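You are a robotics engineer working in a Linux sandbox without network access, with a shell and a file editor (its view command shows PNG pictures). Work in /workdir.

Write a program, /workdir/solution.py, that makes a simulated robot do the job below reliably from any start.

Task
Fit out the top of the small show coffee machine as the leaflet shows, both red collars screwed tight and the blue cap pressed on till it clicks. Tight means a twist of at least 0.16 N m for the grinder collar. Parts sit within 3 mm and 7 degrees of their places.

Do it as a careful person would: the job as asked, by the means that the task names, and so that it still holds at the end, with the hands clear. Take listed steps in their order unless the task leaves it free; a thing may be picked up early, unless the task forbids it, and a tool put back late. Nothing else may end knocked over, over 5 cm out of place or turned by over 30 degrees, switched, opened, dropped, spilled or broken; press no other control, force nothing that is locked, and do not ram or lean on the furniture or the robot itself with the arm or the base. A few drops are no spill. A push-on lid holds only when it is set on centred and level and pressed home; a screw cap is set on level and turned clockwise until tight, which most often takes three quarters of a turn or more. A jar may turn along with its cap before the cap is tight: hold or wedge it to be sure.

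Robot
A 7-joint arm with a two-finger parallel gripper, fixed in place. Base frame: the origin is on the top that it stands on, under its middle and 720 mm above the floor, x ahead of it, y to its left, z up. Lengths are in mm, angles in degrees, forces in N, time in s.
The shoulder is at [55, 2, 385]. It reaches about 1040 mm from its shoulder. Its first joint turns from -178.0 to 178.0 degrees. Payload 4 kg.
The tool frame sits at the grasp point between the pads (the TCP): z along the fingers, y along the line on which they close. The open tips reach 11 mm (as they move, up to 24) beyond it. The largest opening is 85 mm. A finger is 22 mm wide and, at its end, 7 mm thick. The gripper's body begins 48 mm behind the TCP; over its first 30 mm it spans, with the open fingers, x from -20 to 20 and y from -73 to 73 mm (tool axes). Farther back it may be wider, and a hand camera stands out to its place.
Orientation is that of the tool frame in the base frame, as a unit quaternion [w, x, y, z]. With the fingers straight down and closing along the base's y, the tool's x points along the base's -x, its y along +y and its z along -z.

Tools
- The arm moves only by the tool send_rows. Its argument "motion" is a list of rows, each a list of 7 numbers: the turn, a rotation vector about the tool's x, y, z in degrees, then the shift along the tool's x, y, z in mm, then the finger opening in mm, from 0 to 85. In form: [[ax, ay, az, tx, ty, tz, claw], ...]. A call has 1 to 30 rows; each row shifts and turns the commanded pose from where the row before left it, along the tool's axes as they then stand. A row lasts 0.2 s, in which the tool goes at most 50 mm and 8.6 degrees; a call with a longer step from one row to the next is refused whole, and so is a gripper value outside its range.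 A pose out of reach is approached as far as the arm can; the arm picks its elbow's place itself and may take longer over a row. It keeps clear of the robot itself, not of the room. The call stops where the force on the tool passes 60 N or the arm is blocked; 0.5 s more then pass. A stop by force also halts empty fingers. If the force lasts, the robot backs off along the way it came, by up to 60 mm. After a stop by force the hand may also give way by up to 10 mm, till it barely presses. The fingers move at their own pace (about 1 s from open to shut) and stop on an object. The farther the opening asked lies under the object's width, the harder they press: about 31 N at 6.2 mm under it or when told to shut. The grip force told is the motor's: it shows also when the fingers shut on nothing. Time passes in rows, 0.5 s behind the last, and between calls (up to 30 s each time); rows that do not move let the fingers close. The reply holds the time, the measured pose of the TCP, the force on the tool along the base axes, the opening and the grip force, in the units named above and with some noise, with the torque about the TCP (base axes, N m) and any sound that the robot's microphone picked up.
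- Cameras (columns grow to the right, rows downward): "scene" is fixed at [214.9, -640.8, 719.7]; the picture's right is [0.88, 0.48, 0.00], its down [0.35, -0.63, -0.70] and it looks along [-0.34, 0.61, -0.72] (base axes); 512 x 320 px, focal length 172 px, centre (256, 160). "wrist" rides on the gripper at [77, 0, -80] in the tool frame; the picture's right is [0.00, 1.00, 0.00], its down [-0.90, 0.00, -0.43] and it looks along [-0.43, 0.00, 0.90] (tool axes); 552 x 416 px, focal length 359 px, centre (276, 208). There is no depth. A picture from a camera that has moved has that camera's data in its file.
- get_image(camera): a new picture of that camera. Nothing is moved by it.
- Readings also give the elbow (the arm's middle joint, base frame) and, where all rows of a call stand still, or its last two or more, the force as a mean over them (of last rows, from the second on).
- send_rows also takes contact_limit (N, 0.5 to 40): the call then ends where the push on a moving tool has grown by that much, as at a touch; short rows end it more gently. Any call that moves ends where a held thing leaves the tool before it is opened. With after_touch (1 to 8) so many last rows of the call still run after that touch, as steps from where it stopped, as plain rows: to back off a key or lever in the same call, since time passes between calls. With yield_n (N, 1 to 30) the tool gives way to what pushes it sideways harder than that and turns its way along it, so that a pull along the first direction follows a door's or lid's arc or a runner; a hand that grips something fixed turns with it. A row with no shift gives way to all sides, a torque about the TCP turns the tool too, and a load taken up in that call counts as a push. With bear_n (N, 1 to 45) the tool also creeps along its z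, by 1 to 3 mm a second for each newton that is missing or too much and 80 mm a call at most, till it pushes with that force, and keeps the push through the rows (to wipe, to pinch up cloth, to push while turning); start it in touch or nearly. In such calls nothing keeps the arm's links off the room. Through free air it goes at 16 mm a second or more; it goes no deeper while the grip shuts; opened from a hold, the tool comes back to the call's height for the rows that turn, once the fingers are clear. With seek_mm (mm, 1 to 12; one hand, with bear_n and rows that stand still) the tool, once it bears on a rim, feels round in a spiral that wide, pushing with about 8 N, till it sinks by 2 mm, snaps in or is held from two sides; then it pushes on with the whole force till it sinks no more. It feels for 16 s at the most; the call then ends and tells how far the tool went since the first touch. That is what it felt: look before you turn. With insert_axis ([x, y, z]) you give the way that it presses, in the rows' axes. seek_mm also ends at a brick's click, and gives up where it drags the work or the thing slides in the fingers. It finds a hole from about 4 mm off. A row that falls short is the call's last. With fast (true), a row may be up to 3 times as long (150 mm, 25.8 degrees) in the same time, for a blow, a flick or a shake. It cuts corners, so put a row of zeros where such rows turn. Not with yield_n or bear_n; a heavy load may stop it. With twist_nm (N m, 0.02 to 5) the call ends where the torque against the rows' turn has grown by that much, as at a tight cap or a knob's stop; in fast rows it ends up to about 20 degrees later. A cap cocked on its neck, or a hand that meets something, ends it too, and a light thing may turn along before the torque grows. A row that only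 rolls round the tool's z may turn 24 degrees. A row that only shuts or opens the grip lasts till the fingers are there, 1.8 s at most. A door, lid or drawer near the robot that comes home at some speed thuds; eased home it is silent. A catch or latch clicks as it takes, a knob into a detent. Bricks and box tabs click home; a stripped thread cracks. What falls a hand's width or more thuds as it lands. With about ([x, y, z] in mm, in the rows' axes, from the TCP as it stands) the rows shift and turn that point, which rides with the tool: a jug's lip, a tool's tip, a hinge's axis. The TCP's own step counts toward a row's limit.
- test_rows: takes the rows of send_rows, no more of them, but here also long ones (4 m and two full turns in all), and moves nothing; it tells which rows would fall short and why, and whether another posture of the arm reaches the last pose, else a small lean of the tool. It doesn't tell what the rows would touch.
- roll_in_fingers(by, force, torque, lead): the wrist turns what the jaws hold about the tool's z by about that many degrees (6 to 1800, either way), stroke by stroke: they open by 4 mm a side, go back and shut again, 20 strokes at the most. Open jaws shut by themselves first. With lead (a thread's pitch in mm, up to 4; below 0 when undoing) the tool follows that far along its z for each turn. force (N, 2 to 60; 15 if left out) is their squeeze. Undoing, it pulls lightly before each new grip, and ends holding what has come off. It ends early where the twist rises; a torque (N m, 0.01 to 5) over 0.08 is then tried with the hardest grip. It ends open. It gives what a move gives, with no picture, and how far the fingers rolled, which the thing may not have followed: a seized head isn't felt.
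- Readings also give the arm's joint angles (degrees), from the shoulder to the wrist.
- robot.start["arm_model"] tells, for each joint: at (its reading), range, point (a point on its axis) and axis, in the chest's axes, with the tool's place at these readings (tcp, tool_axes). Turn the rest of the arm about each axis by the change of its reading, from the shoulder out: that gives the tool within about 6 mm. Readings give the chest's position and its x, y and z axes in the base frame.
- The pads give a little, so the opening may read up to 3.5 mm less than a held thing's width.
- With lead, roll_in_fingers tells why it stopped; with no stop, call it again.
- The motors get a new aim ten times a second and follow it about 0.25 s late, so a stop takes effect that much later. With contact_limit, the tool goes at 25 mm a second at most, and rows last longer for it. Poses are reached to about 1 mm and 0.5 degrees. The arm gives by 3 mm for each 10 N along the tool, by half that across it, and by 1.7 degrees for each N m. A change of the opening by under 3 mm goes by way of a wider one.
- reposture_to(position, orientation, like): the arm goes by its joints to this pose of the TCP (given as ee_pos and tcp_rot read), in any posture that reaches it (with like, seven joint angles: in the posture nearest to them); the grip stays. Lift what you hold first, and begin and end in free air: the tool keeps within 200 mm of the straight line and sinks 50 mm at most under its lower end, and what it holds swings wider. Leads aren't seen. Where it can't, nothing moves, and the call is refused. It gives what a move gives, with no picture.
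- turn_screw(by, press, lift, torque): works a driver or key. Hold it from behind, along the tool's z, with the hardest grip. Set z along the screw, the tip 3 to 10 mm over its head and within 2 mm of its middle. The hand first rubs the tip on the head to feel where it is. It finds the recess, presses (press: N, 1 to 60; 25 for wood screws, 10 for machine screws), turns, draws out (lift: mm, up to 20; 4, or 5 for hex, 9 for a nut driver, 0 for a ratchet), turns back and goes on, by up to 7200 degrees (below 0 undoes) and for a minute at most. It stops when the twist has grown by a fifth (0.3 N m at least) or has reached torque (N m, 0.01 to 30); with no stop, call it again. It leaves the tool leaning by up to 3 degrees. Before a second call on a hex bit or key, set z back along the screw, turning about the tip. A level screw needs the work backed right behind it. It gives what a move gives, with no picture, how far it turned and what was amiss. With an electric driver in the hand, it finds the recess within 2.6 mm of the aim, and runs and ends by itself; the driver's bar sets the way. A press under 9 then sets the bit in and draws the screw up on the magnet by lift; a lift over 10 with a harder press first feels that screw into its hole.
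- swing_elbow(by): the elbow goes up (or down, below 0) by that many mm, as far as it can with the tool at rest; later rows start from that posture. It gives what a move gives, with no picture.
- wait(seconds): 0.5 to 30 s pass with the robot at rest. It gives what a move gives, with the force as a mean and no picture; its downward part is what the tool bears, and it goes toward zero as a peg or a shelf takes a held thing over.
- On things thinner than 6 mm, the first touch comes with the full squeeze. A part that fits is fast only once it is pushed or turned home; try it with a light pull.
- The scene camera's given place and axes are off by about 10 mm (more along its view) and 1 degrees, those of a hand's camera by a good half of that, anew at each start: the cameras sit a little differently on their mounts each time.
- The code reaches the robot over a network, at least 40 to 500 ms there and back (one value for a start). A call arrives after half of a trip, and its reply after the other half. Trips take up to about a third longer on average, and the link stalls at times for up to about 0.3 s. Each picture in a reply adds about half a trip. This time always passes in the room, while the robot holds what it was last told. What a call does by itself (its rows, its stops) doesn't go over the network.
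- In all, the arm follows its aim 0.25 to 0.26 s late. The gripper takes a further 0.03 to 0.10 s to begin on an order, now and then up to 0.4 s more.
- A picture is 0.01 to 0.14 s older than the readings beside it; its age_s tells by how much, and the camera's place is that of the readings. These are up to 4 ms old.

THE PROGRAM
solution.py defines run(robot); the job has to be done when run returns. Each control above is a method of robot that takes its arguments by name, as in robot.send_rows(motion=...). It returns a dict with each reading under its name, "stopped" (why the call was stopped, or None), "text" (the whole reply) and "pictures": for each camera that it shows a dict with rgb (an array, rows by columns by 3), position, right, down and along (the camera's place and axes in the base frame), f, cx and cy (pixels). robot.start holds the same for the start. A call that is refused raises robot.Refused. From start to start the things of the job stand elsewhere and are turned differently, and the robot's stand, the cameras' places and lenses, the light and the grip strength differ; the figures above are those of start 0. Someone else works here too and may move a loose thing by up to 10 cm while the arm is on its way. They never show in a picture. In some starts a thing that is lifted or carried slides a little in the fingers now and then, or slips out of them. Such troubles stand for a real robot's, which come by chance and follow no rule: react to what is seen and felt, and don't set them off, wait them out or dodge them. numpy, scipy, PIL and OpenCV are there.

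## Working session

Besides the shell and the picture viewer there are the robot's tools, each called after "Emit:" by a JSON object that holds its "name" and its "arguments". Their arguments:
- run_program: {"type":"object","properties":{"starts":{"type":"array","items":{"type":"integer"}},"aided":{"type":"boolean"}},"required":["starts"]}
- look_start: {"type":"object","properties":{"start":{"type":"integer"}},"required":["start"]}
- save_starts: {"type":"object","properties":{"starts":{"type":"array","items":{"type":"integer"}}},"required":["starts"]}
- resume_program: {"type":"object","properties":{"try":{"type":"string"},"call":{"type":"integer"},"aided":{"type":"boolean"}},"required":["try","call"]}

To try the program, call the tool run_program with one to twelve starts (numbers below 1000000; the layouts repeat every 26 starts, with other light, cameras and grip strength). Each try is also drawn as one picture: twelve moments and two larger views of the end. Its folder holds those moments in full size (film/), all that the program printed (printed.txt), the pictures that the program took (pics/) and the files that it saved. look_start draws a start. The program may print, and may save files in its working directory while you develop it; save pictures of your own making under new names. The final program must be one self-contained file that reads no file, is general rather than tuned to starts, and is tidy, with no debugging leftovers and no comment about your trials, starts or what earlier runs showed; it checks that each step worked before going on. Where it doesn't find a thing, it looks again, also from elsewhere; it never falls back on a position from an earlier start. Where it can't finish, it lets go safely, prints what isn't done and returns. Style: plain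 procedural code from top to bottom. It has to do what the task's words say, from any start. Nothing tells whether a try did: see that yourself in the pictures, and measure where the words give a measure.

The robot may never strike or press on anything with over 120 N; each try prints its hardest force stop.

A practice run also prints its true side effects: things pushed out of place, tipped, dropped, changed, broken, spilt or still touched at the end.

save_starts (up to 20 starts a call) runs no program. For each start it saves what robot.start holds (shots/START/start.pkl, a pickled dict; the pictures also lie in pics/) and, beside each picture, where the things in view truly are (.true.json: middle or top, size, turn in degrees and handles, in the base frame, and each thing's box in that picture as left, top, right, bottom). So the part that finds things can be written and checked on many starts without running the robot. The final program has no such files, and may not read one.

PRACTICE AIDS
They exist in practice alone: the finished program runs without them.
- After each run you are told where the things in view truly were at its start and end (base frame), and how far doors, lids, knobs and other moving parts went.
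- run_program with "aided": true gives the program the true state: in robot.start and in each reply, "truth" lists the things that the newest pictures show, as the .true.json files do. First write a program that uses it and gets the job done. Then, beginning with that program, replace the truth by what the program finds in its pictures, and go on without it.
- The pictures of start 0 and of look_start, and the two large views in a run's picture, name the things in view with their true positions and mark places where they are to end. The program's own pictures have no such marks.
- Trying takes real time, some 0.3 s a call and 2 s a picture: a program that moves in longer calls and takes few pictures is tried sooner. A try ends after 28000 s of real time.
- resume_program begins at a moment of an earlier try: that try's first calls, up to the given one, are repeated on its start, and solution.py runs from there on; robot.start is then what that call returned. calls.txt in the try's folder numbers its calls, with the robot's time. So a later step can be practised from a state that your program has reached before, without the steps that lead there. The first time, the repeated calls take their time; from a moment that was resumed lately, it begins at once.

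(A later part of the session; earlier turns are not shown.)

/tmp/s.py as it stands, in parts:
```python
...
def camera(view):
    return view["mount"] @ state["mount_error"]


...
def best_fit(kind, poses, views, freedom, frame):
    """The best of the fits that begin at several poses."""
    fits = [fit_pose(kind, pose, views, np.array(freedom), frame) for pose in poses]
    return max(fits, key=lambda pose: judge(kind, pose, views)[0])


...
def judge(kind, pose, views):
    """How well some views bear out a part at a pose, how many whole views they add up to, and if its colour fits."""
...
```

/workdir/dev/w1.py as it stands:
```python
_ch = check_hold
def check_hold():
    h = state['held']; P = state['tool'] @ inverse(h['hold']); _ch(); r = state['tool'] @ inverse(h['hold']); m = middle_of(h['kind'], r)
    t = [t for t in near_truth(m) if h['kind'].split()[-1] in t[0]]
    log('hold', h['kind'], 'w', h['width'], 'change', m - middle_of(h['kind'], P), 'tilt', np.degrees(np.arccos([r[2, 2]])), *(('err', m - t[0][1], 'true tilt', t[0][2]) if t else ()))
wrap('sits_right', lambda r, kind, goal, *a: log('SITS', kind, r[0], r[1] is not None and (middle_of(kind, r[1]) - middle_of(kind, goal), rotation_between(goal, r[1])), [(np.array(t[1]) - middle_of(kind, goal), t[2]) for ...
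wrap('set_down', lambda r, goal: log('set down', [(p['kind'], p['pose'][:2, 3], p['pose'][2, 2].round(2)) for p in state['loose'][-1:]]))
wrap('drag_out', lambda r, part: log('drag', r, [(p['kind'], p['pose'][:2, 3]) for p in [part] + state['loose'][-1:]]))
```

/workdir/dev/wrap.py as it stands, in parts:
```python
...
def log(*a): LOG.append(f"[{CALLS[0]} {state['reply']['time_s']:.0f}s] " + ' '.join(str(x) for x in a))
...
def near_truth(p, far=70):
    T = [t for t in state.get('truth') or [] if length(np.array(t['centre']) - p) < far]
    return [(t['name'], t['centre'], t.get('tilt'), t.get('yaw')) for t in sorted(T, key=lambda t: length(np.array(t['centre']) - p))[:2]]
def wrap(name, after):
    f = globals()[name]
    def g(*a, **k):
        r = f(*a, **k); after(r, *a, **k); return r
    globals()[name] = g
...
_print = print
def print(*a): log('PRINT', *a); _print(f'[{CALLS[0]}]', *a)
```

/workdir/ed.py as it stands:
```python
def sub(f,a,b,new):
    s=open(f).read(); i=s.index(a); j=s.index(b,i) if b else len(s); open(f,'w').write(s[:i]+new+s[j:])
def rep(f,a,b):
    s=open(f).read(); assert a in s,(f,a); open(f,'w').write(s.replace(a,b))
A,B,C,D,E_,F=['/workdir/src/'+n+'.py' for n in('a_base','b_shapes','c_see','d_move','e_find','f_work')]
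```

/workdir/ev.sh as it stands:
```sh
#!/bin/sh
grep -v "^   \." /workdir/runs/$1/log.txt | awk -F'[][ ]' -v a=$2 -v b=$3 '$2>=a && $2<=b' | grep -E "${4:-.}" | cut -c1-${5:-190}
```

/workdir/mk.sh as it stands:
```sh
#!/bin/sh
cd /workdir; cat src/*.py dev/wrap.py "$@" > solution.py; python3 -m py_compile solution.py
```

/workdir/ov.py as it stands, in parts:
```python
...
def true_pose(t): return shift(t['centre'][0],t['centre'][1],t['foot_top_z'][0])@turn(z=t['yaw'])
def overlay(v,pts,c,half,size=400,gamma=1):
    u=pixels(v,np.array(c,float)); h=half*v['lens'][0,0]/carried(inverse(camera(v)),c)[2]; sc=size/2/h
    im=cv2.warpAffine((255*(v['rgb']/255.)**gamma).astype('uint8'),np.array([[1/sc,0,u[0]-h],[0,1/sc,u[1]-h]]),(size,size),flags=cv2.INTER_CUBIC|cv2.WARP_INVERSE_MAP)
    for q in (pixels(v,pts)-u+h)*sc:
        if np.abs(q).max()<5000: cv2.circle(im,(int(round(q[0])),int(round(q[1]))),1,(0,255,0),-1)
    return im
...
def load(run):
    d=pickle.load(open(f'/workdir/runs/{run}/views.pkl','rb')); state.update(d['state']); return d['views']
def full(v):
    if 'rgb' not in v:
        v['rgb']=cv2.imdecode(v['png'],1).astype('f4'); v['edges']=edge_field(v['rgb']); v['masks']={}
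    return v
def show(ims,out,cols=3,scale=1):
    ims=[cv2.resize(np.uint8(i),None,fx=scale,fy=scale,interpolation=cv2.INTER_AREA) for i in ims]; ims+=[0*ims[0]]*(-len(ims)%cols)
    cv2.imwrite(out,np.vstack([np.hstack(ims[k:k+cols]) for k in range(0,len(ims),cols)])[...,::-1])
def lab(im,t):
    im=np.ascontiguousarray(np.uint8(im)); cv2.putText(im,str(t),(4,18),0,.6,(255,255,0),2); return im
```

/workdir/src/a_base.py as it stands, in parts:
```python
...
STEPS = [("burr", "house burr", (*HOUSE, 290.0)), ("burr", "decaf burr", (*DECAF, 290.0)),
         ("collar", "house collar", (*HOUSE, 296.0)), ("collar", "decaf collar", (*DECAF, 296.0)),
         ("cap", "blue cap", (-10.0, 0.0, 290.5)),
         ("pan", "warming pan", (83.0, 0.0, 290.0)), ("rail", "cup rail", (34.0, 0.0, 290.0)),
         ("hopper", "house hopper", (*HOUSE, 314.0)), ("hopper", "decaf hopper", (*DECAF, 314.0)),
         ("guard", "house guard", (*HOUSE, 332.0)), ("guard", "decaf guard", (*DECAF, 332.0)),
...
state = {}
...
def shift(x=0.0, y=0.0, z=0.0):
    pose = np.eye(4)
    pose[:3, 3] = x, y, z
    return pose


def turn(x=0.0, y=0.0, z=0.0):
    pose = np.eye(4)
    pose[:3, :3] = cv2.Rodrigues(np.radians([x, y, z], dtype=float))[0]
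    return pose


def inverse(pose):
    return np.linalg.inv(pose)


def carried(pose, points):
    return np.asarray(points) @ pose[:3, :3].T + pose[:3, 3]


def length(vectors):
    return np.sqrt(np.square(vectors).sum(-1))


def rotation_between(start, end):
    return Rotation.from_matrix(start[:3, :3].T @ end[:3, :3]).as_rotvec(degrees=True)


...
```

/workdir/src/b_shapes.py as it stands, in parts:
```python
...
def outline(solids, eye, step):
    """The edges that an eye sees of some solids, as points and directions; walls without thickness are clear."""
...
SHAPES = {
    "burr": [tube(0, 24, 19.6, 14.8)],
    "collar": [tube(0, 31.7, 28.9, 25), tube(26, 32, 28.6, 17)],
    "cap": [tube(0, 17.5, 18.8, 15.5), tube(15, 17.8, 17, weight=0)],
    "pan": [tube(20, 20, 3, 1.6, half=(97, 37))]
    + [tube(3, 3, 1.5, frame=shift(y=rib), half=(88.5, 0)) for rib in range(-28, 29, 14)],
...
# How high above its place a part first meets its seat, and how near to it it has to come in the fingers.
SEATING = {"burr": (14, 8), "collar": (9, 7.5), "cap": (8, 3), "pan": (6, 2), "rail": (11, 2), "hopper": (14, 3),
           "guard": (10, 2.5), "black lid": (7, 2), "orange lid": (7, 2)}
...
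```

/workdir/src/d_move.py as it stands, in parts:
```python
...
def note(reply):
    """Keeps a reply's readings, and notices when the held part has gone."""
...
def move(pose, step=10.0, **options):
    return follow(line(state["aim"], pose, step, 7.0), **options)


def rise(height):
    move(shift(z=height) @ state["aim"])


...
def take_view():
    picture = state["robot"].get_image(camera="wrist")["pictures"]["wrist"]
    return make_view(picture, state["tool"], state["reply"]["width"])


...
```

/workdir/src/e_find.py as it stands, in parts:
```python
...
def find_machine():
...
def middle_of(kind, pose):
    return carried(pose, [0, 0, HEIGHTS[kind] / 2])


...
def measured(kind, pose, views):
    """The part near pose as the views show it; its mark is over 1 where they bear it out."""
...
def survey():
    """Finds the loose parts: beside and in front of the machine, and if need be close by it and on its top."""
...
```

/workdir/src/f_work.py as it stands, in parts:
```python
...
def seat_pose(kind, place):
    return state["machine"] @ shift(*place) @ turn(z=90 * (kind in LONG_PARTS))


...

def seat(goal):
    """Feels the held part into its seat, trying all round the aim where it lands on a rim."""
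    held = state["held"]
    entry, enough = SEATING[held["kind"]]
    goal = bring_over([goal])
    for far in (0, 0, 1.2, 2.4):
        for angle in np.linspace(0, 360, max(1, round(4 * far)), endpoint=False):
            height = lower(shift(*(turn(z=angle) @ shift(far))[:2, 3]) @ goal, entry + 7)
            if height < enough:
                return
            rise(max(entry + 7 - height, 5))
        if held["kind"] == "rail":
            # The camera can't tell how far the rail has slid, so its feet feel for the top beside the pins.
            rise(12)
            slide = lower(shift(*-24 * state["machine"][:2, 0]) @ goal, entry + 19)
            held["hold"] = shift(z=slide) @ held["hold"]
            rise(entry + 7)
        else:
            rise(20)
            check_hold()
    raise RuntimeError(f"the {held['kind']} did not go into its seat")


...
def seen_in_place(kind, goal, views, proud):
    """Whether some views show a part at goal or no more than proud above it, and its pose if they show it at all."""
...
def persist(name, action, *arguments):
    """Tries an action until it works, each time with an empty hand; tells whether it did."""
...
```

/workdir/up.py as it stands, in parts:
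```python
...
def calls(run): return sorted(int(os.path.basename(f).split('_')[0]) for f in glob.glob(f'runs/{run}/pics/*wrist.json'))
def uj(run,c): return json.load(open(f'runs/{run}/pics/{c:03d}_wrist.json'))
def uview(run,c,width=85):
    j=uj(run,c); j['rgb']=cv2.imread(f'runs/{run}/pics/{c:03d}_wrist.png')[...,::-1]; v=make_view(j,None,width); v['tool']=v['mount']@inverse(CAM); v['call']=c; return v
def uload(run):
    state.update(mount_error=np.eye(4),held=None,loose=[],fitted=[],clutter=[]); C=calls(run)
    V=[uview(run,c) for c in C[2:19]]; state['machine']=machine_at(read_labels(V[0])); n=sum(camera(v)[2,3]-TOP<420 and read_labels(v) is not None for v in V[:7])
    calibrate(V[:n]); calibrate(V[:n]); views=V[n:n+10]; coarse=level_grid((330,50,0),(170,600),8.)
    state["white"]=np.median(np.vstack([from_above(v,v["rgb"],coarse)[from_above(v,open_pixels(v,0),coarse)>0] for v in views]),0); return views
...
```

View /workdir/pics/a.png

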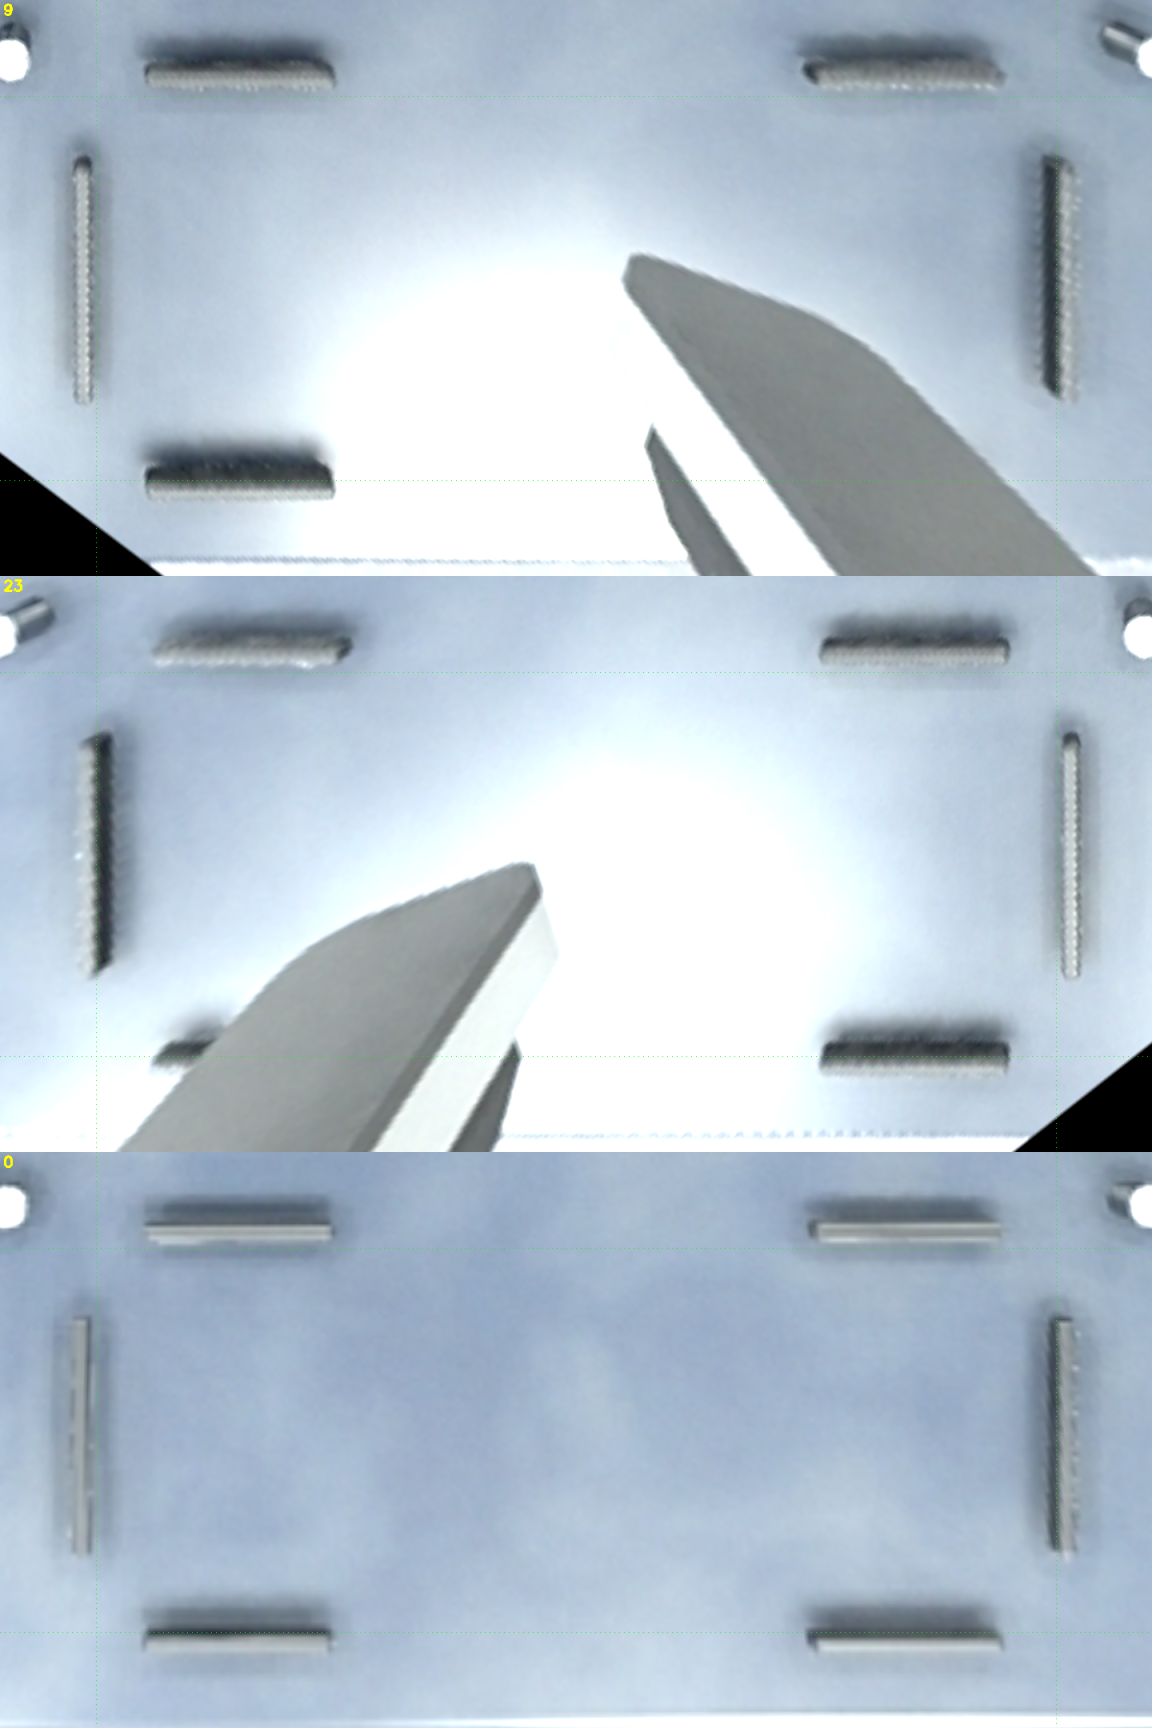

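```bash
cd /workdir && export OMP_NUM_THREADS=1 OPENBLAS_NUM_THREADS=1 && cat > t_p3.py <<'EOF'
from up import *
D={}
for f in sorted(glob.glob('runs/038*')+glob.glob('runs/041*')):
    r=f.split('/')[1]
    if 'All parts' not in open(f+'/printed.txt').read(): continue
    uload(r); d=dict(state={k:state[k] for k in('mount_error','machine','white')})
    for kind,n in(('pan',5),('rail',6)):
        g=seat_pose(kind,STEPS[n][2]); m=middle_of(kind,g); d[kind]=[]
        for c in calls(r)[20:]:
            j=uj(r,c); e=np.array(j['position']); a=np.array(j['along']); v=m-e
            if 200<length(v)<360 and length(v-a*(v@a))<4: d[kind].append(c)
    d['last']=calls(r)[-2:]; D[r]=d
pickle.dump(D,open('long.pkl','wb'))
EOF
python3 t_p3.py; cat > t_p4.py <<'EOF'
from up import *
D=pickle.load(open('long.pkl','rb'))
for kind,n in(('pan',5),('rail',6)):
  for r,d in D.items():
    state.update(d['state']); g=seat_pose(kind,STEPS[n][2]); out=[]
    for cs in (d[kind][-1:],d['last'],d['last']+d[kind][-1:]):
        V=[uview(r,c) for c in cs]; ok,p=seen_in_place(kind,g,V,0)
        out.append('none' if p is None else ' '.join(f'{x:5.1f}' for x in(*(middle_of(kind,p)-middle_of(kind,g)),*rotation_between(g,p)[:2]))+f' m{judge(kind,p,V)[0]:.2f}')
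    print(kind,r[-4:],len(d[kind]),' | '.join(out))
EOF
python3 t_p4.py
```

```text
pan 1001 2  -0.1   0.8  -0.1  -2.0  -0.0 m0.94 |  -0.2   0.8   0.1  -1.9   0.3 m0.69 |  -0.1   0.8   0.9  -1.1   0.1 m0.77
pan 1002 1   0.0  -0.2  -1.5   3.1  -0.5 m0.89 |   0.5  -0.5   1.4   1.6  -0.2 m0.70 |   0.4  -0.2   1.8   1.2   0.6 m0.77
pan 1003 2  -0.0   1.2   2.9  -1.4  -1.3 m0.86 |  -0.1   0.9   1.7  -0.6  -0.3 m0.77 |  -0.0   1.0   2.1  -1.0  -0.8 m0.80
pan 1004 1   0.2   0.1   0.5   1.4  -0.0 m0.85 |  -0.0   0.9   2.1   2.1  -0.1 m0.72 |   0.1   0.4  -0.2   1.9  -0.5 m0.75
pan 1006 2  -0.1  -1.3   1.4   1.0   0.4 m0.85 |   0.1  -0.5   0.8   2.2   0.5 m0.77 |   0.0  -0.9   0.6   2.0   0.2 m0.79
pan 1008 1  -0.2   1.1   0.3   1.9  -0.0 m0.85 |  -0.2   0.9   2.1   1.1  -0.2 m0.73 |   0.1   1.1  -0.1   0.9  -0.2 m0.79
pan 1009 1   0.2  -0.1   0.7   2.1  -0.0 m0.84 |   0.0   0.2   3.0   0.8   0.0 m0.74 |   0.2  -0.2   1.1   1.9   0.0 m0.75
pan 1011 3  -0.2  -1.7   1.1  -0.9   0.0 m0.82 |  -0.5   0.0   0.4  -1.6   0.6 m0.80 |  -0.4  -0.9   0.2  -1.2   0.0 m0.81
pan 1013 1   0.4   0.4  -0.7   2.7   0.1 m0.80 |   0.7  -0.5   2.4   1.1   0.0 m0.72 |   0.6  -0.4   1.4   1.4   0.8 m0.75
pan 1014 1  -0.6   0.1   0.0   1.5   0.5 m0.86 |  -0.1  -0.5  -0.6  -2.0   0.5 m0.72 |  -0.2  -0.2   0.9   0.6   0.9 m0.80
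pan 1015 1  -0.2   0.8   0.1   1.6  -0.2 m0.88 |  -0.1   0.4   2.9   0.7  -1.1 m0.78 |   0.0   0.6   0.8   0.2   0.1 m0.81
pan 1016 1   0.2  -0.7   0.5   1.9  -0.0 m0.82 |   0.3  -0.4   2.7   0.6   0.2 m0.74 |   0.3  -0.8   1.1   1.5   0.1 m0.75
pan 1017 1   0.1  -2.0   1.7   3.4   1.5 m0.84 |  -0.0  -2.5   5.1   2.3   0.9 m0.76 |   0.1  -2.0   1.3   3.1   1.5 m0.77
pan 1018 1  -0.4  -0.2   1.4   1.3   1.6 m0.89 |  -0.1  -1.5   3.4  -0.2   1.0 m0.81 |  -0.1  -0.8   2.6   0.5   1.9 m0.84
pan 1019 1  -0.2  -0.2   2.9  -0.3   0.8 m0.86 |   0.5   0.2   1.8   1.6  -0.9 m0.79 |   0.3   0.4   1.2   0.7   0.1 m0.81
pan 1020 1   0.5  -1.2   2.3   1.6   1.0 m0.85 |   0.6  -1.1   4.6   0.7   0.8 m0.73 |   0.7  -1.3   2.8   1.6   1.1 m0.76
pan 1021 1  -0.1   0.9  -1.0   2.7  -0.6 m0.89 |   0.3   0.4   1.1   0.9  -0.4 m0.73 |   0.2   0.3   1.3   1.3   0.0 m0.78
pan 1022 1   0.2   0.2   1.3   1.8   0.1 m0.81 |  -0.4   1.0   2.7   0.7  -0.1 m0.77 |   0.0   0.5   0.7   1.9  -0.2 m0.76
pan 1023 1  -0.1  -0.2   0.4   1.8  -0.1 m0.89 |   0.1   0.1   1.7   1.6  -0.3 m0.71 |   0.3   0.2  -0.3   1.3  -0.5 m0.77
pan 1024 3   0.4  -0.5   1.0  -0.3  -0.5 m0.87 |   0.1   0.9  -0.6  -0.1   0.1 m0.79 |   0.1   0.9   0.1  -0.2  -0.1 m0.82
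rail 1001 1   0.7   0.7   1.9   1.0   0.8 m0.70 |   0.0  -0.1  -2.7   0.7  -0.3 m0.64 |   0.2   0.2  -0.6   0.8  -0.6 m0.65
rail 1002 1  -0.1   0.2   2.0   0.9   1.2 m0.71 |  -0.1  -0.6  -2.6  -0.1  -0.5 m0.65 |  -0.3   0.0   0.5   0.7   0.4 m0.66
rail 1003 1  -0.0   0.9   0.1   1.3  -0.3 m0.65 |   0.4   0.0   0.4   0.1  -0.1 m0.60 |  -0.2   0.8  -0.5   1.4  -0.6 m0.61
rail 1004 2  -0.7  -1.1   0.8   0.8  -1.4 m0.62 |  -0.3  -0.3  -0.1   0.1  -0.3 m0.65 |  -0.7  -0.4  -0.9   0.9  -0.5 m0.65
rail 1006 6  -0.3  -0.1   0.3   1.2  -1.3 m0.66 |  -0.0   0.5  -1.8   0.8  -0.7 m0.62 |  -0.3   1.3  -0.2   2.1   0.5 m0.63
rail 1008 1   0.3   0.3   0.0   0.9   0.5 m0.65 |  -0.1  -0.7  -3.1   1.2  -0.3 m0.60 |  -0.0  -0.1  -1.6   1.1  -0.3 m0.60
rail 1009 2  -0.2  -1.1  -0.8   0.8  -0.6 m0.63 |  -0.3   0.0  -0.7   0.8  -0.3 m0.61 |  -0.3  -0.8  -1.6   0.8  -0.4 m0.62
rail 1011 3   0.3  -1.1   2.8   0.7  -1.3 m0.56 |   0.1  -0.1   0.2   0.9   0.1 m0.61 |   0.1  -0.3  -0.0   0.9  -0.1 m0.60
rail 1013 1   0.5   0.3   1.8   0.5   1.2 m0.66 |   0.1  -0.6  -2.9   0.9   0.2 m0.63 |   0.3  -0.1  -0.6   0.5   0.1 m0.63
rail 1014 1   0.5   0.1   1.8   0.8   0.7 m0.70 |  -0.4  -0.5   0.2  -0.1  -0.4 m0.65 |  -0.5  -0.2  -1.6   0.1  -0.6 m0.67
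rail 1015 1  -0.0   0.4  -0.1   0.2   0.4 m0.60 |  -0.3  -0.0  -3.1   0.9  -0.6 m0.60 |  -0.1   0.1  -2.5   0.6  -0.6 m0.60
rail 1016 1   0.1   0.7   1.3   2.4   1.1 m0.66 |  -0.2  -0.7  -2.0   1.4  -0.1 m0.63 |  -0.2   0.3  -0.5   1.9  -0.0 m0.63
rail 1017 1   0.8   1.2   1.2   0.9   1.6 m0.71 |  -0.1  -0.0  -3.3   1.3  -0.1 m0.57 |   0.6   1.2  -0.6   0.6   0.6 m0.61
rail 1018 1  -0.3  -0.0  -0.2   1.5   0.2 m0.70 |  -0.5  -0.7  -2.0   0.1  -0.5 m0.66 |  -0.6  -0.4  -1.5   0.5  -0.8 m0.67
rail 1019 1   0.0   1.0   1.3   0.4   0.5 m0.58 |  -0.5   0.6  -4.5   1.1   0.3 m0.59 |  -0.2   1.0  -2.5   0.9  -0.0 m0.60
rail 1020 1   0.3   0.5   2.6   1.2   1.0 m0.70 |  -0.3  -0.6  -2.8   0.4  -0.3 m0.59 |  -0.1   0.4   0.9   0.8   0.4 m0.62
rail 1021 1   0.4   0.3   2.6   0.8   0.9 m0.70 |  -0.0  -0.4  -2.5   0.2   0.0 m0.62 |   0.1   0.2   0.7   0.6   0.2 m0.63
rail 1022 1   0.9   0.5   2.2   1.3   0.8 m0.65 |  -0.2   0.0  -3.5   0.9  -0.3 m0.62 |  -0.1  -0.0  -2.0   1.1  -0.4 m0.63
rail 1023 1   0.5   0.3   2.3   1.2   1.3 m0.70 |  -0.1  -0.5  -2.2   1.2  -0.1 m0.67 |   0.1  -0.1  -0.8   0.9  -0.4 m0.65
rail 1024 1   0.0   0.9   0.4   2.5   0.2 m0.68 |   0.3   0.1   0.3   1.0  -0.7 m0.63 |   0.2   0.6  -0.4   1.1  -0.4 m0.63
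```

```bash
cd /workdir && export OMP_NUM_THREADS=1 OPENBLAS_NUM_THREADS=1 && cat > t_p5.py <<'EOF'
from ov import *
P=[]
for f in sorted(glob.glob('runs/03[17]*/views.pkl')):
    r=f.split('/')[1]; V=load(r)
    S=[v for v in V if len(v['fitted'])==5 and 'pick' in v['who']][:4]
    if len(S)<4: continue
    T=[[t for t in v['truth'] if 'pan' in t['name']] for v in S]
    if not all(T) or T[0][0]['centre']!=T[-1][0]['centre']: continue
    P.append((r,{k:state[k] for k in('mount_error','machine','white')},S,true_pose(T[0][0])))
pickle.dump(P,open('panv.pkl','wb')); print(len(P))
ims=[]
for r,st,S,pose in P[-3:]:
    state.update(st); S=[full(v) for v in S]; p=measured('pan',pose,S)['pose']; print(r,(inverse(pose)@p)[:3,3])
    for v in S[1:3]:
        eye=carried(inverse(p),camera(v)[:3,3]); pts=carried(p,outline(SHAPES['pan'],eye,2)[0]); print(eye)
        for e in(-85,85): ims.append(overlay(v,pts,carried(p,[e,15,10]),32,450,.8))
show(ims,'pics/a.png',4)
EOF
python3 t_p5.py
```

```text
21
037_start174 [-0.28  0.21  0.  ]
[-73.45   5.41 181.24]
[-72.63   5.74 125.05]
037_start177 [-0.91 -0.06  0.  ]
[-81.56  -0.12 184.29]
[-79.5   -1.11 129.39]
037_start180 [ 0.07 -0.12  0.  ]
[-79.29  -5.25 187.27]
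[-78.98  -4.41 132.07]
```

View /workdir/pics/a.png

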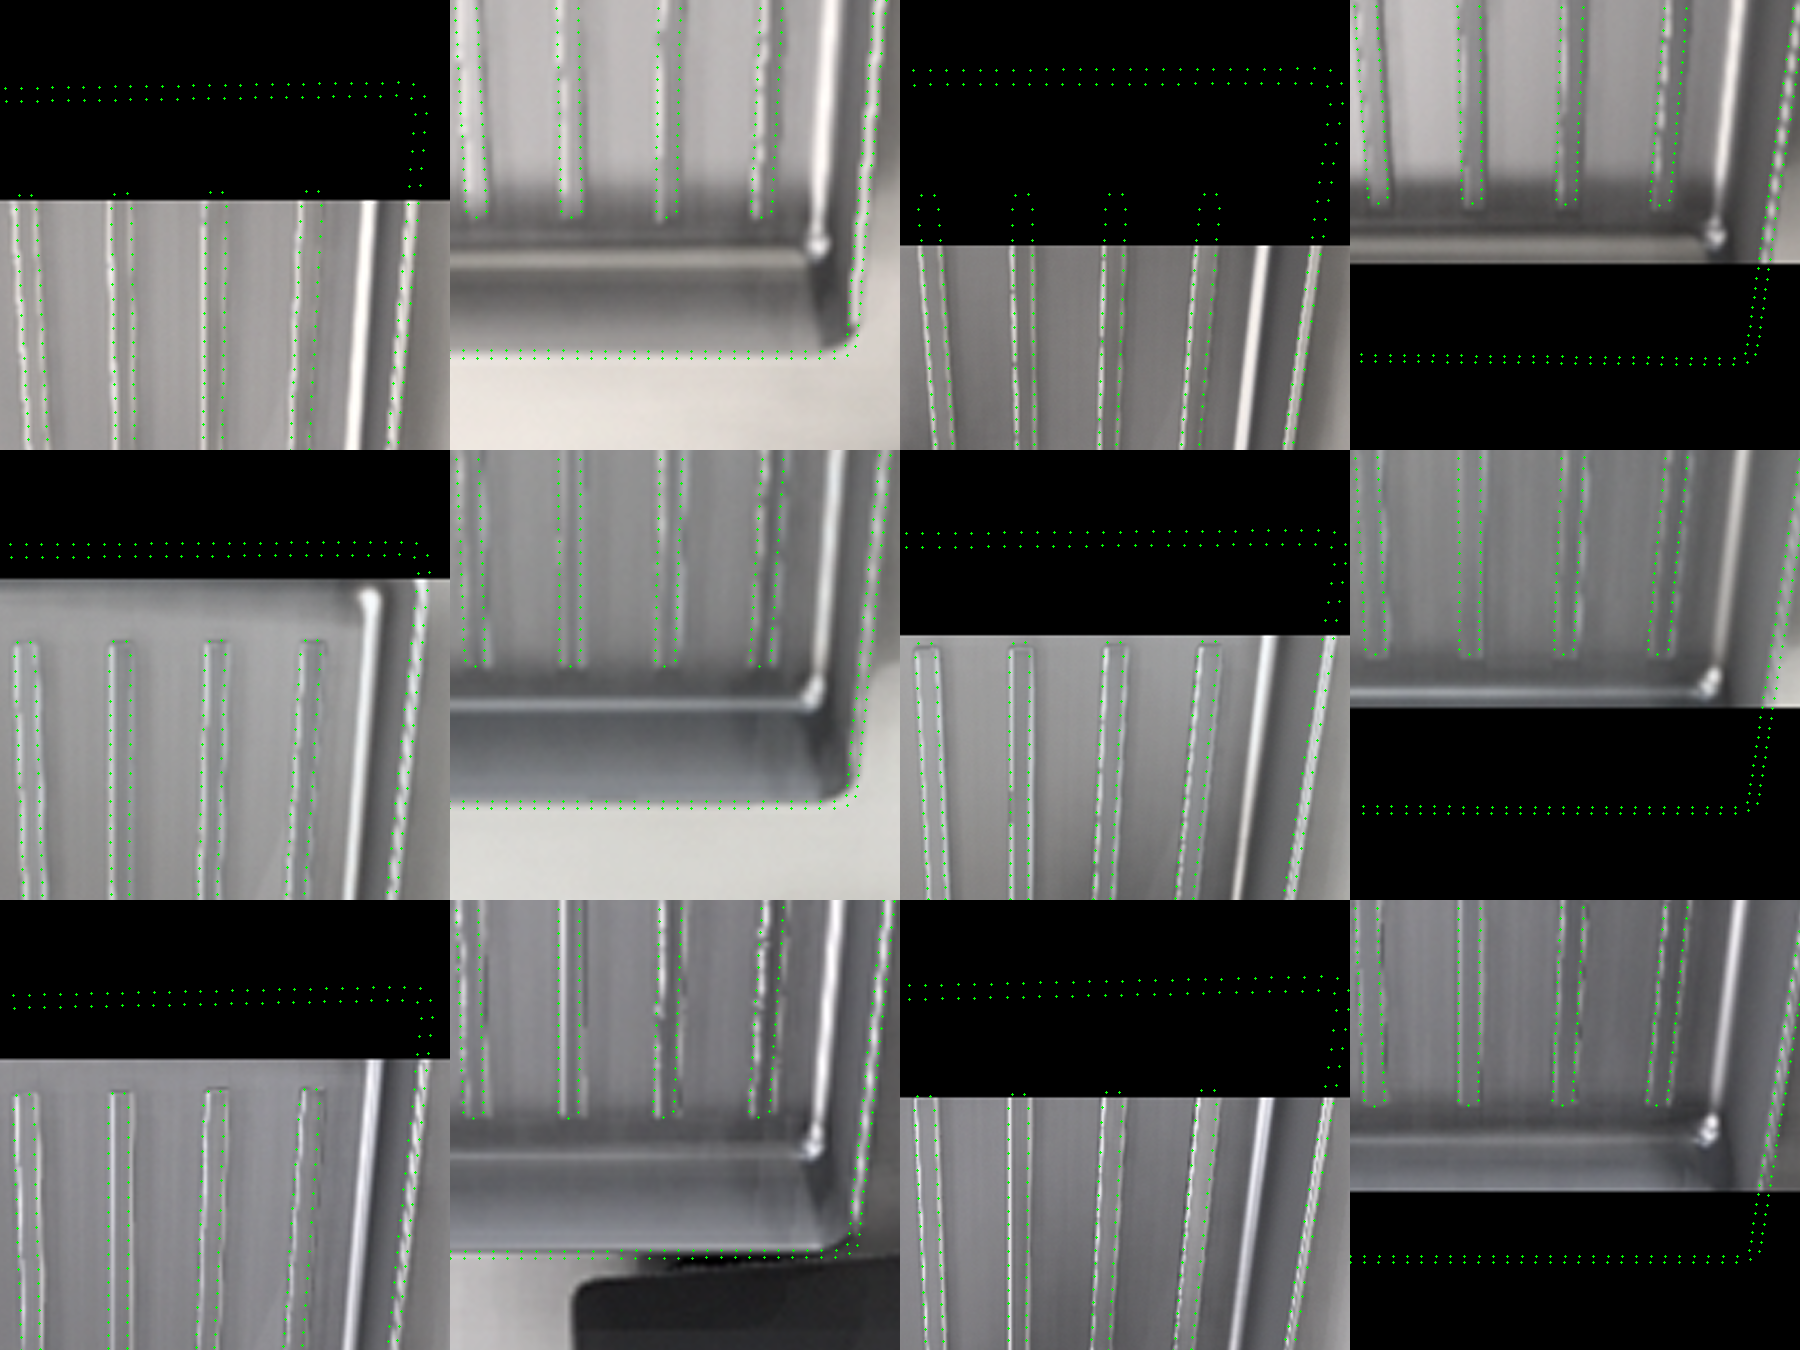

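```bash
cd /workdir && export OMP_NUM_THREADS=1 OPENBLAS_NUM_THREADS=1 && python3 - <<'EOF'
from ed import *
rep(B,'"pan": (6, 2), "rail"','"pan": (6, 8), "rail"')
rep(F,'''def seat(goal):''','''def slide_home(along):
    """Slides the pan to and fro along its length; tells whether it has sunk so that ridges stop it at both ends."""
    start, stop = state["tool"][:3, 3] @ along, np.inf
    for way in (7, -7, 7):
        move(shift(z=-9) @ state["aim"], 1.5, contact_limit=9)
        rise(1)
        move(shift(*(start + way - state["aim"][:3, 3] @ along) * along) @ state["aim"], 1, contact_limit=7)
        earlier, stop = stop, state["tool"][:3, 3] @ along
        if abs(stop - earlier) < 4:
            return True
    return False


def seat(goal):''')
rep(F,'''            if height < enough:
''','''            if height < enough and (held["kind"] != "pan" or slide_home(goal[:3, 0])):
''')
EOF
cat > dev/x9.py <<'EOF'

def pan_truth():
    take_view(); g=seat_pose('pan',STEPS[5][2]); m=middle_of('pan',g)
    return [(t[1],t[2]) for t in near_truth(m,60) if 'pan' in t[0]]
wrap('lower',lambda r,*a: log('lower',round(r,1),state['reply']['wrist_torque'],pan_truth()))
wrap('slide_home',lambda r,*a: log('slide',r,pan_truth()))
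def _run(robot):
    state.clear()
    state.update(robot=robot, claw=85, sounds="", mount_error=np.eye(4), held=None, loose=[], fitted=[], clutter=[])
    note(robot.start); find_machine(); survey()
    g=seat_pose('pan',STEPS[5][2])
    for dx,dy in((0,0),(0,4),(0,-4),(2,2),(-2,-2)):
        t=state['reply']['time_s']; ok=persist('pan',put_on,'pan',shift(dx,dy)@g)
        _print(dx,dy,ok,round(state['reply']['time_s']-t),pan_truth())
        state['loose'].append(dict(kind='pan',pose=g))
EOF
./mk.sh dev/w1.py dev/x9.py
```

```text
(no output)
```

Emit:
{"name": "run_program", "arguments": {"starts": [1017,1018,1020], "aided": true}}

```text
start 1017: the program ran to its end; ended at 770 s after 404 calls; force stops 0; side effects: none; picture: runs/042_start1017/film.png
truly, at the start (base frame, mm): cup warming pan middle [479.0, -277.0, 10.0], turned 87.0 degrees; cup rail middle [438.0, 517.0, 29.0], turned 119.0 degrees; ring burr middle [145.0, -130.0, 12.0], turned 175.0 degrees; empty bean hopper middle [259.0, -328.0, 43.0], turned -3.0 degrees; finger guard middle [385.0, -240.0, 28.0], turned -18.0 degrees; house lid middle [271.0, -585.0, 15.0], turned -101.0 degrees; ring burr middle [385.0, 267.0, 12.0], turned -8.0 degrees; empty bean hopper middle [198.0, 223.0, 43.0], turned -142.0 degrees; decaf lid middle [150.0, 518.0, 15.0], turned -95.0 degrees; tablet chute cap middle [303.0, -433.0, 10.0], turned -128.0 degrees; grinder collar middle [443.0, -485.0, 16.0], turned -16.0 degrees; grinder collar middle [298.0, 377.0, 16.0], turned 79.0 degrees
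truly, at the end (base frame, mm): cup warming pan middle [409.0, -1.0, 300.0], turned -90.0 degrees; cup rail middle [438.0, 517.0, 29.0], turned 119.0 degrees; ring burr middle [145.0, -130.0, 12.0], turned 175.0 degrees; empty bean hopper middle [259.0, -328.0, 43.0], turned -3.0 degrees; finger guard middle [385.0, -240.0, 28.0], turned -18.0 degrees; house lid middle [271.0, -585.0, 15.0], turned -101.0 degrees; empty bean hopper middle [198.0, 223.0, 43.0], turned -142.0 degrees; decaf lid middle [150.0, 518.0, 15.0], turned -95.0 degrees; tablet chute cap middle [303.0, -433.0, 10.0], turned -128.0 degrees; grinder collar middle [443.0, -485.0, 16.0], turned -16.0 degrees
[68] pan: the pan is no longer where it was
0 0 True 131 [([410.0, -1.0, 300.0], 0)]
0 4 True 61 [([409.0, 1.0, 300.0], 0)]
0 -4 True 53 [([410.0, -1.0, 300.0], 0)]
2 2 True 162 [([411.0, 1.0, 300.0], 0)]
-2 -2 True 229 [([409.0, -1.0, 300.0], 0)]

start 1018: the program ran to its end; ended at 528 s after 325 calls; force stops 0; side effects: none; picture: runs/042_start1018/film.png
truly, at the start (base frame, mm): cup warming pan middle [492.0, -200.0, 10.0], turned 92.0 degrees; cup rail middle [485.0, 391.0, 29.0], turned 103.0 degrees; house lid middle [318.0, -428.0, 15.0], turned 89.0 degrees; ring burr middle [341.0, 312.0, 12.0], turned 151.0 degrees; empty bean hopper middle [180.0, 320.0, 43.0], turned 0.0 degrees; finger guard middle [417.0, 634.0, 28.0], turned 155.0 degrees; decaf lid middle [191.0, 453.0, 15.0], turned 91.0 degrees; tablet chute cap middle [455.0, -428.0, 10.0], turned -31.0 degrees; grinder collar middle [324.0, 520.0, 16.0], turned 82.0 degrees
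truly, at the end (base frame, mm): cup warming pan middle [409.0, 99.0, 300.0], turned -90.0 degrees; cup rail middle [485.0, 391.0, 29.0], turned 103.0 degrees; house lid middle [318.0, -428.0, 15.0], turned 89.0 degrees; ring burr middle [341.0, 312.0, 12.0], turned 151.0 degrees; empty bean hopper middle [180.0, 320.0, 43.0], turned 0.0 degrees; finger guard middle [417.0, 634.0, 28.0], turned 155.0 degrees; decaf lid middle [191.0, 453.0, 15.0], turned 91.0 degrees; tablet chute cap middle [455.0, -428.0, 10.0], turned -31.0 degrees; grinder collar middle [324.0, 520.0, 16.0], turned 82.0 degrees
0 0 True 62 [([410.0, 99.0, 300.0], 0)]
0 4 True 49 [([410.0, 101.0, 300.0], 0)]
0 -4 True 44 [([411.0, 99.0, 300.0], 0)]
2 2 True 133 [([411.0, 99.0, 300.0], 0)]
-2 -2 True 85 [([409.0, 99.0, 300.0], 0)]

start 1020: the program ran to its end; ended at 541 s after 325 calls; force stops 0; side effects: none; picture: runs/042_start1020/film.png
truly, at the start (base frame, mm): cup warming pan middle [470.0, -263.0, 10.0], turned 92.0 degrees; cup rail middle [479.0, 281.0, 29.0], turned -70.0 degrees; ring burr middle [517.0, 105.0, 12.0], turned -81.0 degrees; empty bean hopper middle [298.0, -284.0, 43.0], turned 112.0 degrees; finger guard middle [387.0, -525.0, 28.0], turned 129.0 degrees; house lid middle [264.0, -458.0, 15.0], turned 14.0 degrees; ring burr middle [390.0, 462.0, 12.0], turned 34.0 degrees; empty bean hopper middle [117.0, 321.0, 43.0], turned -78.0 degrees; finger guard middle [243.0, 433.0, 28.0], turned 40.0 degrees; decaf lid middle [136.0, 557.0, 15.0], turned 164.0 degrees; tablet chute cap middle [384.0, -429.0, 10.0], turned 169.0 degrees; grinder collar middle [357.0, -154.0, 16.0], turned 8.0 degrees; grinder collar middle [344.0, 615.0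, 16.0], turned 136.0 degrees
truly, at the end (base frame, mm): cup warming pan middle [410.0, 51.0, 300.0], turned -90.0 degrees; cup rail middle [479.0, 281.0, 29.0], turned -70.0 degrees; ring burr middle [517.0, 105.0, 12.0], turned -81.0 degrees; finger guard middle [387.0, -525.0, 28.0], turned 129.0 degrees; house lid middle [264.0, -458.0, 15.0], turned 14.0 degrees; ring burr middle [390.0, 462.0, 12.0], turned 34.0 degrees; empty bean hopper middle [117.0, 321.0, 43.0], turned -78.0 degrees; finger guard middle [243.0, 433.0, 28.0], turned 40.0 degrees; decaf lid middle [136.0, 557.0, 15.0], turned 164.0 degrees; tablet chute cap middle [384.0, -429.0, 10.0], turned 169.0 degrees; grinder collar middle [344.0, 615.0, 16.0], turned 136.0 degrees
0 0 True 78 [([411.0, 51.0, 300.0], 0)]
0 4 True 53 [([411.0, 51.0, 300.0], 0)]
0 -4 True 69 [([410.0, 49.0, 300.0], 0)]
2 2 True 140 [([411.0, 51.0, 300.0], 0)]
-2 -2 True 72 [([410.0, 51.0, 300.0], 0)]
```

```bash
cd /workdir && for s in 1017 1018 1020; do echo == $s; ./ev.sh 042_start$s 0 999 "lower|slide " 75 | sed 's/\[[0-9]* [0-9]*s\] //; s/\.0//g' | paste - - | cut -c1-130 | head -20; done; grep -E "slide_home" runs/042_start1018/log.txt | sed 's/persist\/put_on\/seat\///; s/q\[.*\]//; s/contact_limit/cl/' | cut -c1-135 | head -34
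```

```text
== 1017
lower 0 [0.24, -0.1, 03] [([410, 0, 300], 0)]	slide True [([410, -1, 302], 0)]
lower 3.2 [-0.3, -04, -01] [([409, 4, 303], 2)]	slide True [([409, 1, 301], 0)]
lower 3.6 [-02, 03, 01] [([410, -4, 304], 2)]	slide True [([410, -1, 301], 0)]
lower 6 [-0.11, -06, 0] [([411, 2, 306], 0)]	slide False [([411, 10, 306], 0)]
lower 5.1 [0.17, 01, -04] [([412, 1, 306], 0)]	slide False [([411, 7, 305], 2)]
lower 4.9 [0.17, 02, 03] [([413, 1, 306], 0)]	slide False [([413, 9, 306], 0)]
lower 4.8 [-0.22, -08, -05] [([412, 3, 306], 0)]	slide False [([412, 7, 306], 0)]
lower 2.4 [0.24, -02, -04] [([410, 3, 304], 1)]	slide True [([410, 1, 301], 0)]
lower 5.8 [-02, 03, 02] [([407, -2, 306], 0)]	slide False [([407, 4, 307], 0)]
lower 5.6 [-0.4, 01, -09] [([408, -3, 306], 0)]	slide False [([408, 3, 307], 0)]
lower 2.7 [-07, -08, 04] [([410, -3, 303], 2)]	slide False [([409, 1, 304], 1)]
lower 4.5 [03, -02, -0.15] [([409, -2, 305], 1)]	slide False [([409, 1, 305], 2)]
lower 5.3 [0.17, 06, -05] [([407, -1, 306], 0)]	slide False [([408, 1, 306], 1)]
lower 5.5 [-02, -05, -03] [([406, -4, 306], 0)]	slide False [([406, 3, 308], 0)]
lower 5.4 [-09, 0, 02] [([409, -4, 306], 0)]	slide False [([408, 1, 307], 0)]
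lower 4.6 [-01, 0, -02] [([410, -2, 305], 1)]	slide True [([409, -1, 301], 0)]
== 1018
lower -0.4 [08, 05, 05] [([410, 99, 300], 0)]	slide True [([410, 99, 301], 0)]
lower 2.8 [-09, -02, -04] [([410, 105, 303], 2)]	slide True [([410, 101, 302], 0)]
lower 5.1 [-0.13, 03, -03] [([410, 97, 306], 0)]	slide True [([411, 99, 300], 0)]
lower 2.5 [-0.23, 01, -08] [([411, 101, 303], 2)]	slide False [([411, 108, 305], 2)]
lower 5.7 [0.18, 06, 07] [([412, 103, 306], 0)]	slide False [([412, 101, 306], 0)]
lower 5.8 [-0.19, -07, -09] [([413, 102, 306], 0)]	slide False [([412, 106, 306], 0)]
lower 5.9 [0.14, -04, 04] [([412, 103, 306], 0)]	slide False [([412, 109, 307], 0)]
lower 5 [0, -02, -02] [([411, 104, 305], 1)]	slide True [([411, 99, 300], 0)]
lower 5.7 [-03, -04, -07] [([408, 97, 306], 0)]	slide False [([408, 106, 306], 0)]
lower 3.1 [0.17, -09, -02] [([409, 99, 304], 2)]	slide False [([409, 101, 306], 2)]
lower 2.7 [-02, -01, 02] [([410, 99, 303], 2)]	slide True [([409, 99, 301], 0)]
== 1020
lower 4.2 [05, 03, 01] [([411, 51, 305], 1)]	slide True [([411, 51, 301], 1)]
lower 3.3 [06, 01, 02] [([411, 53, 304], 1)]	slide True [([411, 51, 302], 0)]
lower 5.1 [-05, -02, -03] [([409, 46, 306], 0)]	slide False [([409, 51, 305], 1)]
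lower 4.1 [0, 02, 02] [([411, 48, 305], 1)]	slide True [([410, 49, 300], 0)]
lower 5 [0.12, -03, 04] [([412, 51, 306], 0)]	slide False [([411, 57, 308], 0)]
lower 5.2 [-01, 02, 01] [([414, 52, 306], 0)]	slide False [([414, 58, 307], 0)]
lower 5.5 [-03, -04, 01] [([413, 53, 306], 0)]	slide False [([413, 60, 306], 0)]
lower 5.4 [0.22, -0.1, 03] [([413, 54, 306], 0)]	slide False [([413, 64, 307], 0)]
lower 5.2 [06, -04, 06] [([411, 53, 306], 0)]	slide True [([411, 51, 302], 0)]
lower 5.3 [02, 03, -04] [([408, 48, 306], 0)]	slide False [([408, 56, 307], 0)]
lower 5.5 [06, 03, 08] [([409, 47, 306], 0)]	slide True [([410, 51, 300], 0)]
   .100 205s slide_home/move send7 {'cl': 9} p[409.4  99.  305.9] F[-0.2 -0.5  0.9] tz0.0 w80.2   stopped in row 4: the force on the to
   .101 206s put_on/seat/slide_home/rise/move send1  p[410.   99.6 306.5] F[-0.2  0.  -1.1] tz-0.01 w80.2   
   .102 208s slide_home/move send7 {'cl': 7} p[409.9 101.1 307. ] F[ 0.3 -1.3 -1.5] tz-0.01 w80.2   stopped in row 7: the force on the 
   .103 209s slide_home/move send7 {'cl': 9} p[410.5 100.7 305.8] F[-0.2 -0.7 -0.1] tz0.0 w80.2   stopped in row 5: the force on the to
   .104 210s put_on/seat/slide_home/rise/move send1  p[409.1 100.5 306.4] F[ 0.4 -0.4 -1.9] tz-0.01 w80.2   
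   .105 212s slide_home/move send9 {'cl': 7} p[409.7  99.3 306.8] F[ 0.6  0.3 -1.7] tz-0.01 w80.2   stopped in row 7: the force on the 
   .129 247s slide_home/move send7 {'cl': 9} p[410.3 103.8 308.7] F[ 0.5 -0.3  0.9] tz-0.06 w80.0   stopped in row 5: the force on the 
   .130 248s put_on/seat/slide_home/rise/move send1  p[410.6 103.3 309.4] F[ 0.1 -0.3 -0.4] tz0.05 w80.0   
   .131 250s slide_home/move send8 {'cl': 7} p[409.  111.4 309.3] F[ 0.3  0.3 -2.5] tz0.0 w80.0   
   .132 252s slide_home/move send7 {'cl': 9} p[409.4 111.4 309.1] F[-1.1 -0.7 -0.4] tz-0.01 w80.0   stopped in row 6: the force on the 
   .133 252s put_on/seat/slide_home/rise/move send1  p[409.  110.6 309.8] F[ 0.5 -0.8 -0.6] tz-0.04 w80.0   
   .134 256s slide_home/move send14 {'cl': 7} p[409.5  98.9 310.8] F[ 0.4  4.7 -1.4] tz-0.02 w80.0   
   .135 258s slide_home/move send7 {'cl': 9} p[410.4  98.9 306. ] F[-2.1  3.9  1.3] tz-0.02 w80.0   stopped in row 7: the force on the 
   .136 259s put_on/seat/slide_home/rise/move send1  p[410.5  98.8 306.7] F[ 0.6  4.4 -2.9] tz-0.03 w80.0   
   .137 261s slide_home/move send13 {'cl': 7} p[410.2 101.  307.9] F[-0.1 -0.7 -0.7] tz0.01 w80.0   stopped in row 9: the force on the 
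   .162 298s slide_home/move send7 {'cl': 9} p[410.4  97.1 308.8] F[-0.3  0.9  0.3] tz-0.03 w80.1   stopped in row 7: the force on the 
   .163 298s put_on/seat/slide_home/rise/move send1  p[409.9  97.4 309.7] F[ 0.4 -0.1 -1.1] tz0.03 w80.1   
   .164 300s slide_home/move send7 {'cl': 7} p[410.3 101.3 309.9] F[ 0.6 -5.7 -0.4] tz0.13 w80.1   
   .165 302s slide_home/move send7 {'cl': 9} p[411.  101.4 305.5] F[-0.3 -0.9  0. ] tz0.0 w80.1   stopped in row 7: the force on the to
   .166 303s put_on/seat/slide_home/rise/move send1  p[410.9 101.4 305.9] F[ 0.1 -0.5 -1.6] tz0.0 w80.1   
   .167 305s slide_home/move send12 {'cl': 7} p[410.9  99.6 305.9] F[-0.1  0.3 -0.3] tz0.09 w80.1   stopped in row 8: the force on the 
   .191 341s slide_home/move send7 {'cl': 9} p[410.3 101.2 308.6] F[0.3 0.3 0.2] tz0.06 w79.8   stopped in row 6: the force on the tool
   .192 341s put_on/seat/slide_home/rise/move send1  p[410.6 101.6 309.4] F[-0.8  0.7 -2.2] tz-0.03 w79.8   
   .193 344s slide_home/move send7 {'cl': 7} p[410.1 108.6 309.3] F[-0.2  0.6 -1.3] tz-0.03 w79.8   
   .194 345s slide_home/move send7 {'cl': 9} p[410.1 108.4 308.8] F[ 0.1  0.1 -0.7] tz-0.02 w79.8   stopped in row 5: the force on the 
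   .195 346s put_on/seat/slide_home/rise/move send1  p[410.  108.6 309.2] F[-0.5 -0.1 -1.6] tz0.0 w79.8   
   .196 350s slide_home/move send15 {'cl': 7} p[411.2  99.4 310.8] F[-0.8  0.9 -0.9] tz-0.03 w79.8   stopped in row 15: the force on th
   .197 351s slide_home/move send7 {'cl': 9} p[411.4  99.7 309.8] F[-1.  -0.7  0.9] tz-0.05 w79.8   stopped in row 4: the force on the 
   .198 352s put_on/seat/slide_home/rise/move send1  p[411.4  99.7 310.2] F[ 0.   0.9 -2. ] tz-0.02 w79.8   
   .199 354s slide_home/move send9 {'cl': 7} p[411.2 108.4 311.1] F[-0.4  0.7 -1.6] tz-0.01 w79.8   
   .207 362s slide_home/move send7 {'cl': 9} p[411.5 103.3 311.7] F[-0.3  0.7  1.9] tz-0.05 w79.8   stopped in row 5: the force on the 
   .208 363s put_on/seat/slide_home/rise/move send1  p[411.5 103.4 312.1] F[-0.3 -0.5 -1.7] tz-0.02 w79.8   
   .209 365s slide_home/move send7 {'cl': 7} p[412.2 110.4 313.3] F[ 0.1 -1.4 -1.3] tz0.0 w79.8   
   .210 367s slide_home/move send7 {'cl': 9} p[412.9 110.8 311.6] F[-1.2  0.3  0.9] tz-0.06 w79.8   stopped in row 6: the force on the 
```

```bash
cd /workdir && export OMP_NUM_THREADS=1 OPENBLAS_NUM_THREADS=1 && cat > t_p6.py <<'EOF'
from up import *
D=pickle.load(open('long.pkl','rb')); kind='rail'; ims=[]
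for r,d in D.items():
    if len(d[kind])<2: continue
    state.update(d['state']); g=seat_pose(kind,STEPS[6][2]); m=middle_of(kind,g)
    for cs in zip(d[kind][::-1][1::2],d[kind][::-1][::2]):
        V=[uview(r,c) for c in cs]; ok,p=seen_in_place(kind,g,V,0)
        out=[' '.join(f'{x:5.1f}' for x in(*(middle_of(kind,p)-m),*rotation_between(g,p)))+f' m{judge(kind,p,V)[0]:.2f}']
        for z,t in((0,0),(5.5,2.7),(5.5,-2.7)):
            p=best_fit(kind,[shift(z=z)@g@turn(y=t)],V,(2,2,0,1,0,1),shift(*m)); out.append(f'{judge(kind,p,V)[0]:.2f}')
        print(r,cs,*out)
        if r.endswith('1006'):
            for v in V:
                for e in(-118,118): ims.append(lab(overlay(v,carried(g,outline(SHAPES[kind],carried(inverse(g),camera(v)[:3,3]),5)[0]),carried(g,[e,0,20]),40,400,.6),v['call']))
show(ims,'pics/a.png',4)
EOF
python3 t_p6.py
```

```text
038_start1004 (335, 339)  -0.8   0.2  -1.2   1.2   0.0   0.1 m0.64 0.61 0.48 0.49
038_start1006 (505, 509)  -0.1   0.6   0.0   0.3   0.1   0.1 m0.63 0.63 0.53 0.46
038_start1006 (449, 453)  -0.2  -0.2   3.1   0.5   0.7   0.2 m0.61 0.60 0.58 0.53
038_start1006 (365, 369)   0.2  -0.7   4.5   0.3   0.4   0.0 m0.61 0.62 0.60 0.57
038_start1009 (339, 343)  -0.2  -0.0  -0.5   1.1   0.1   0.1 m0.64 0.62 0.48 0.46
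038_start1011 (508, 512)   0.1  -0.1   0.2   0.9   0.1  -0.0 m0.61 0.61 0.51 0.54
```

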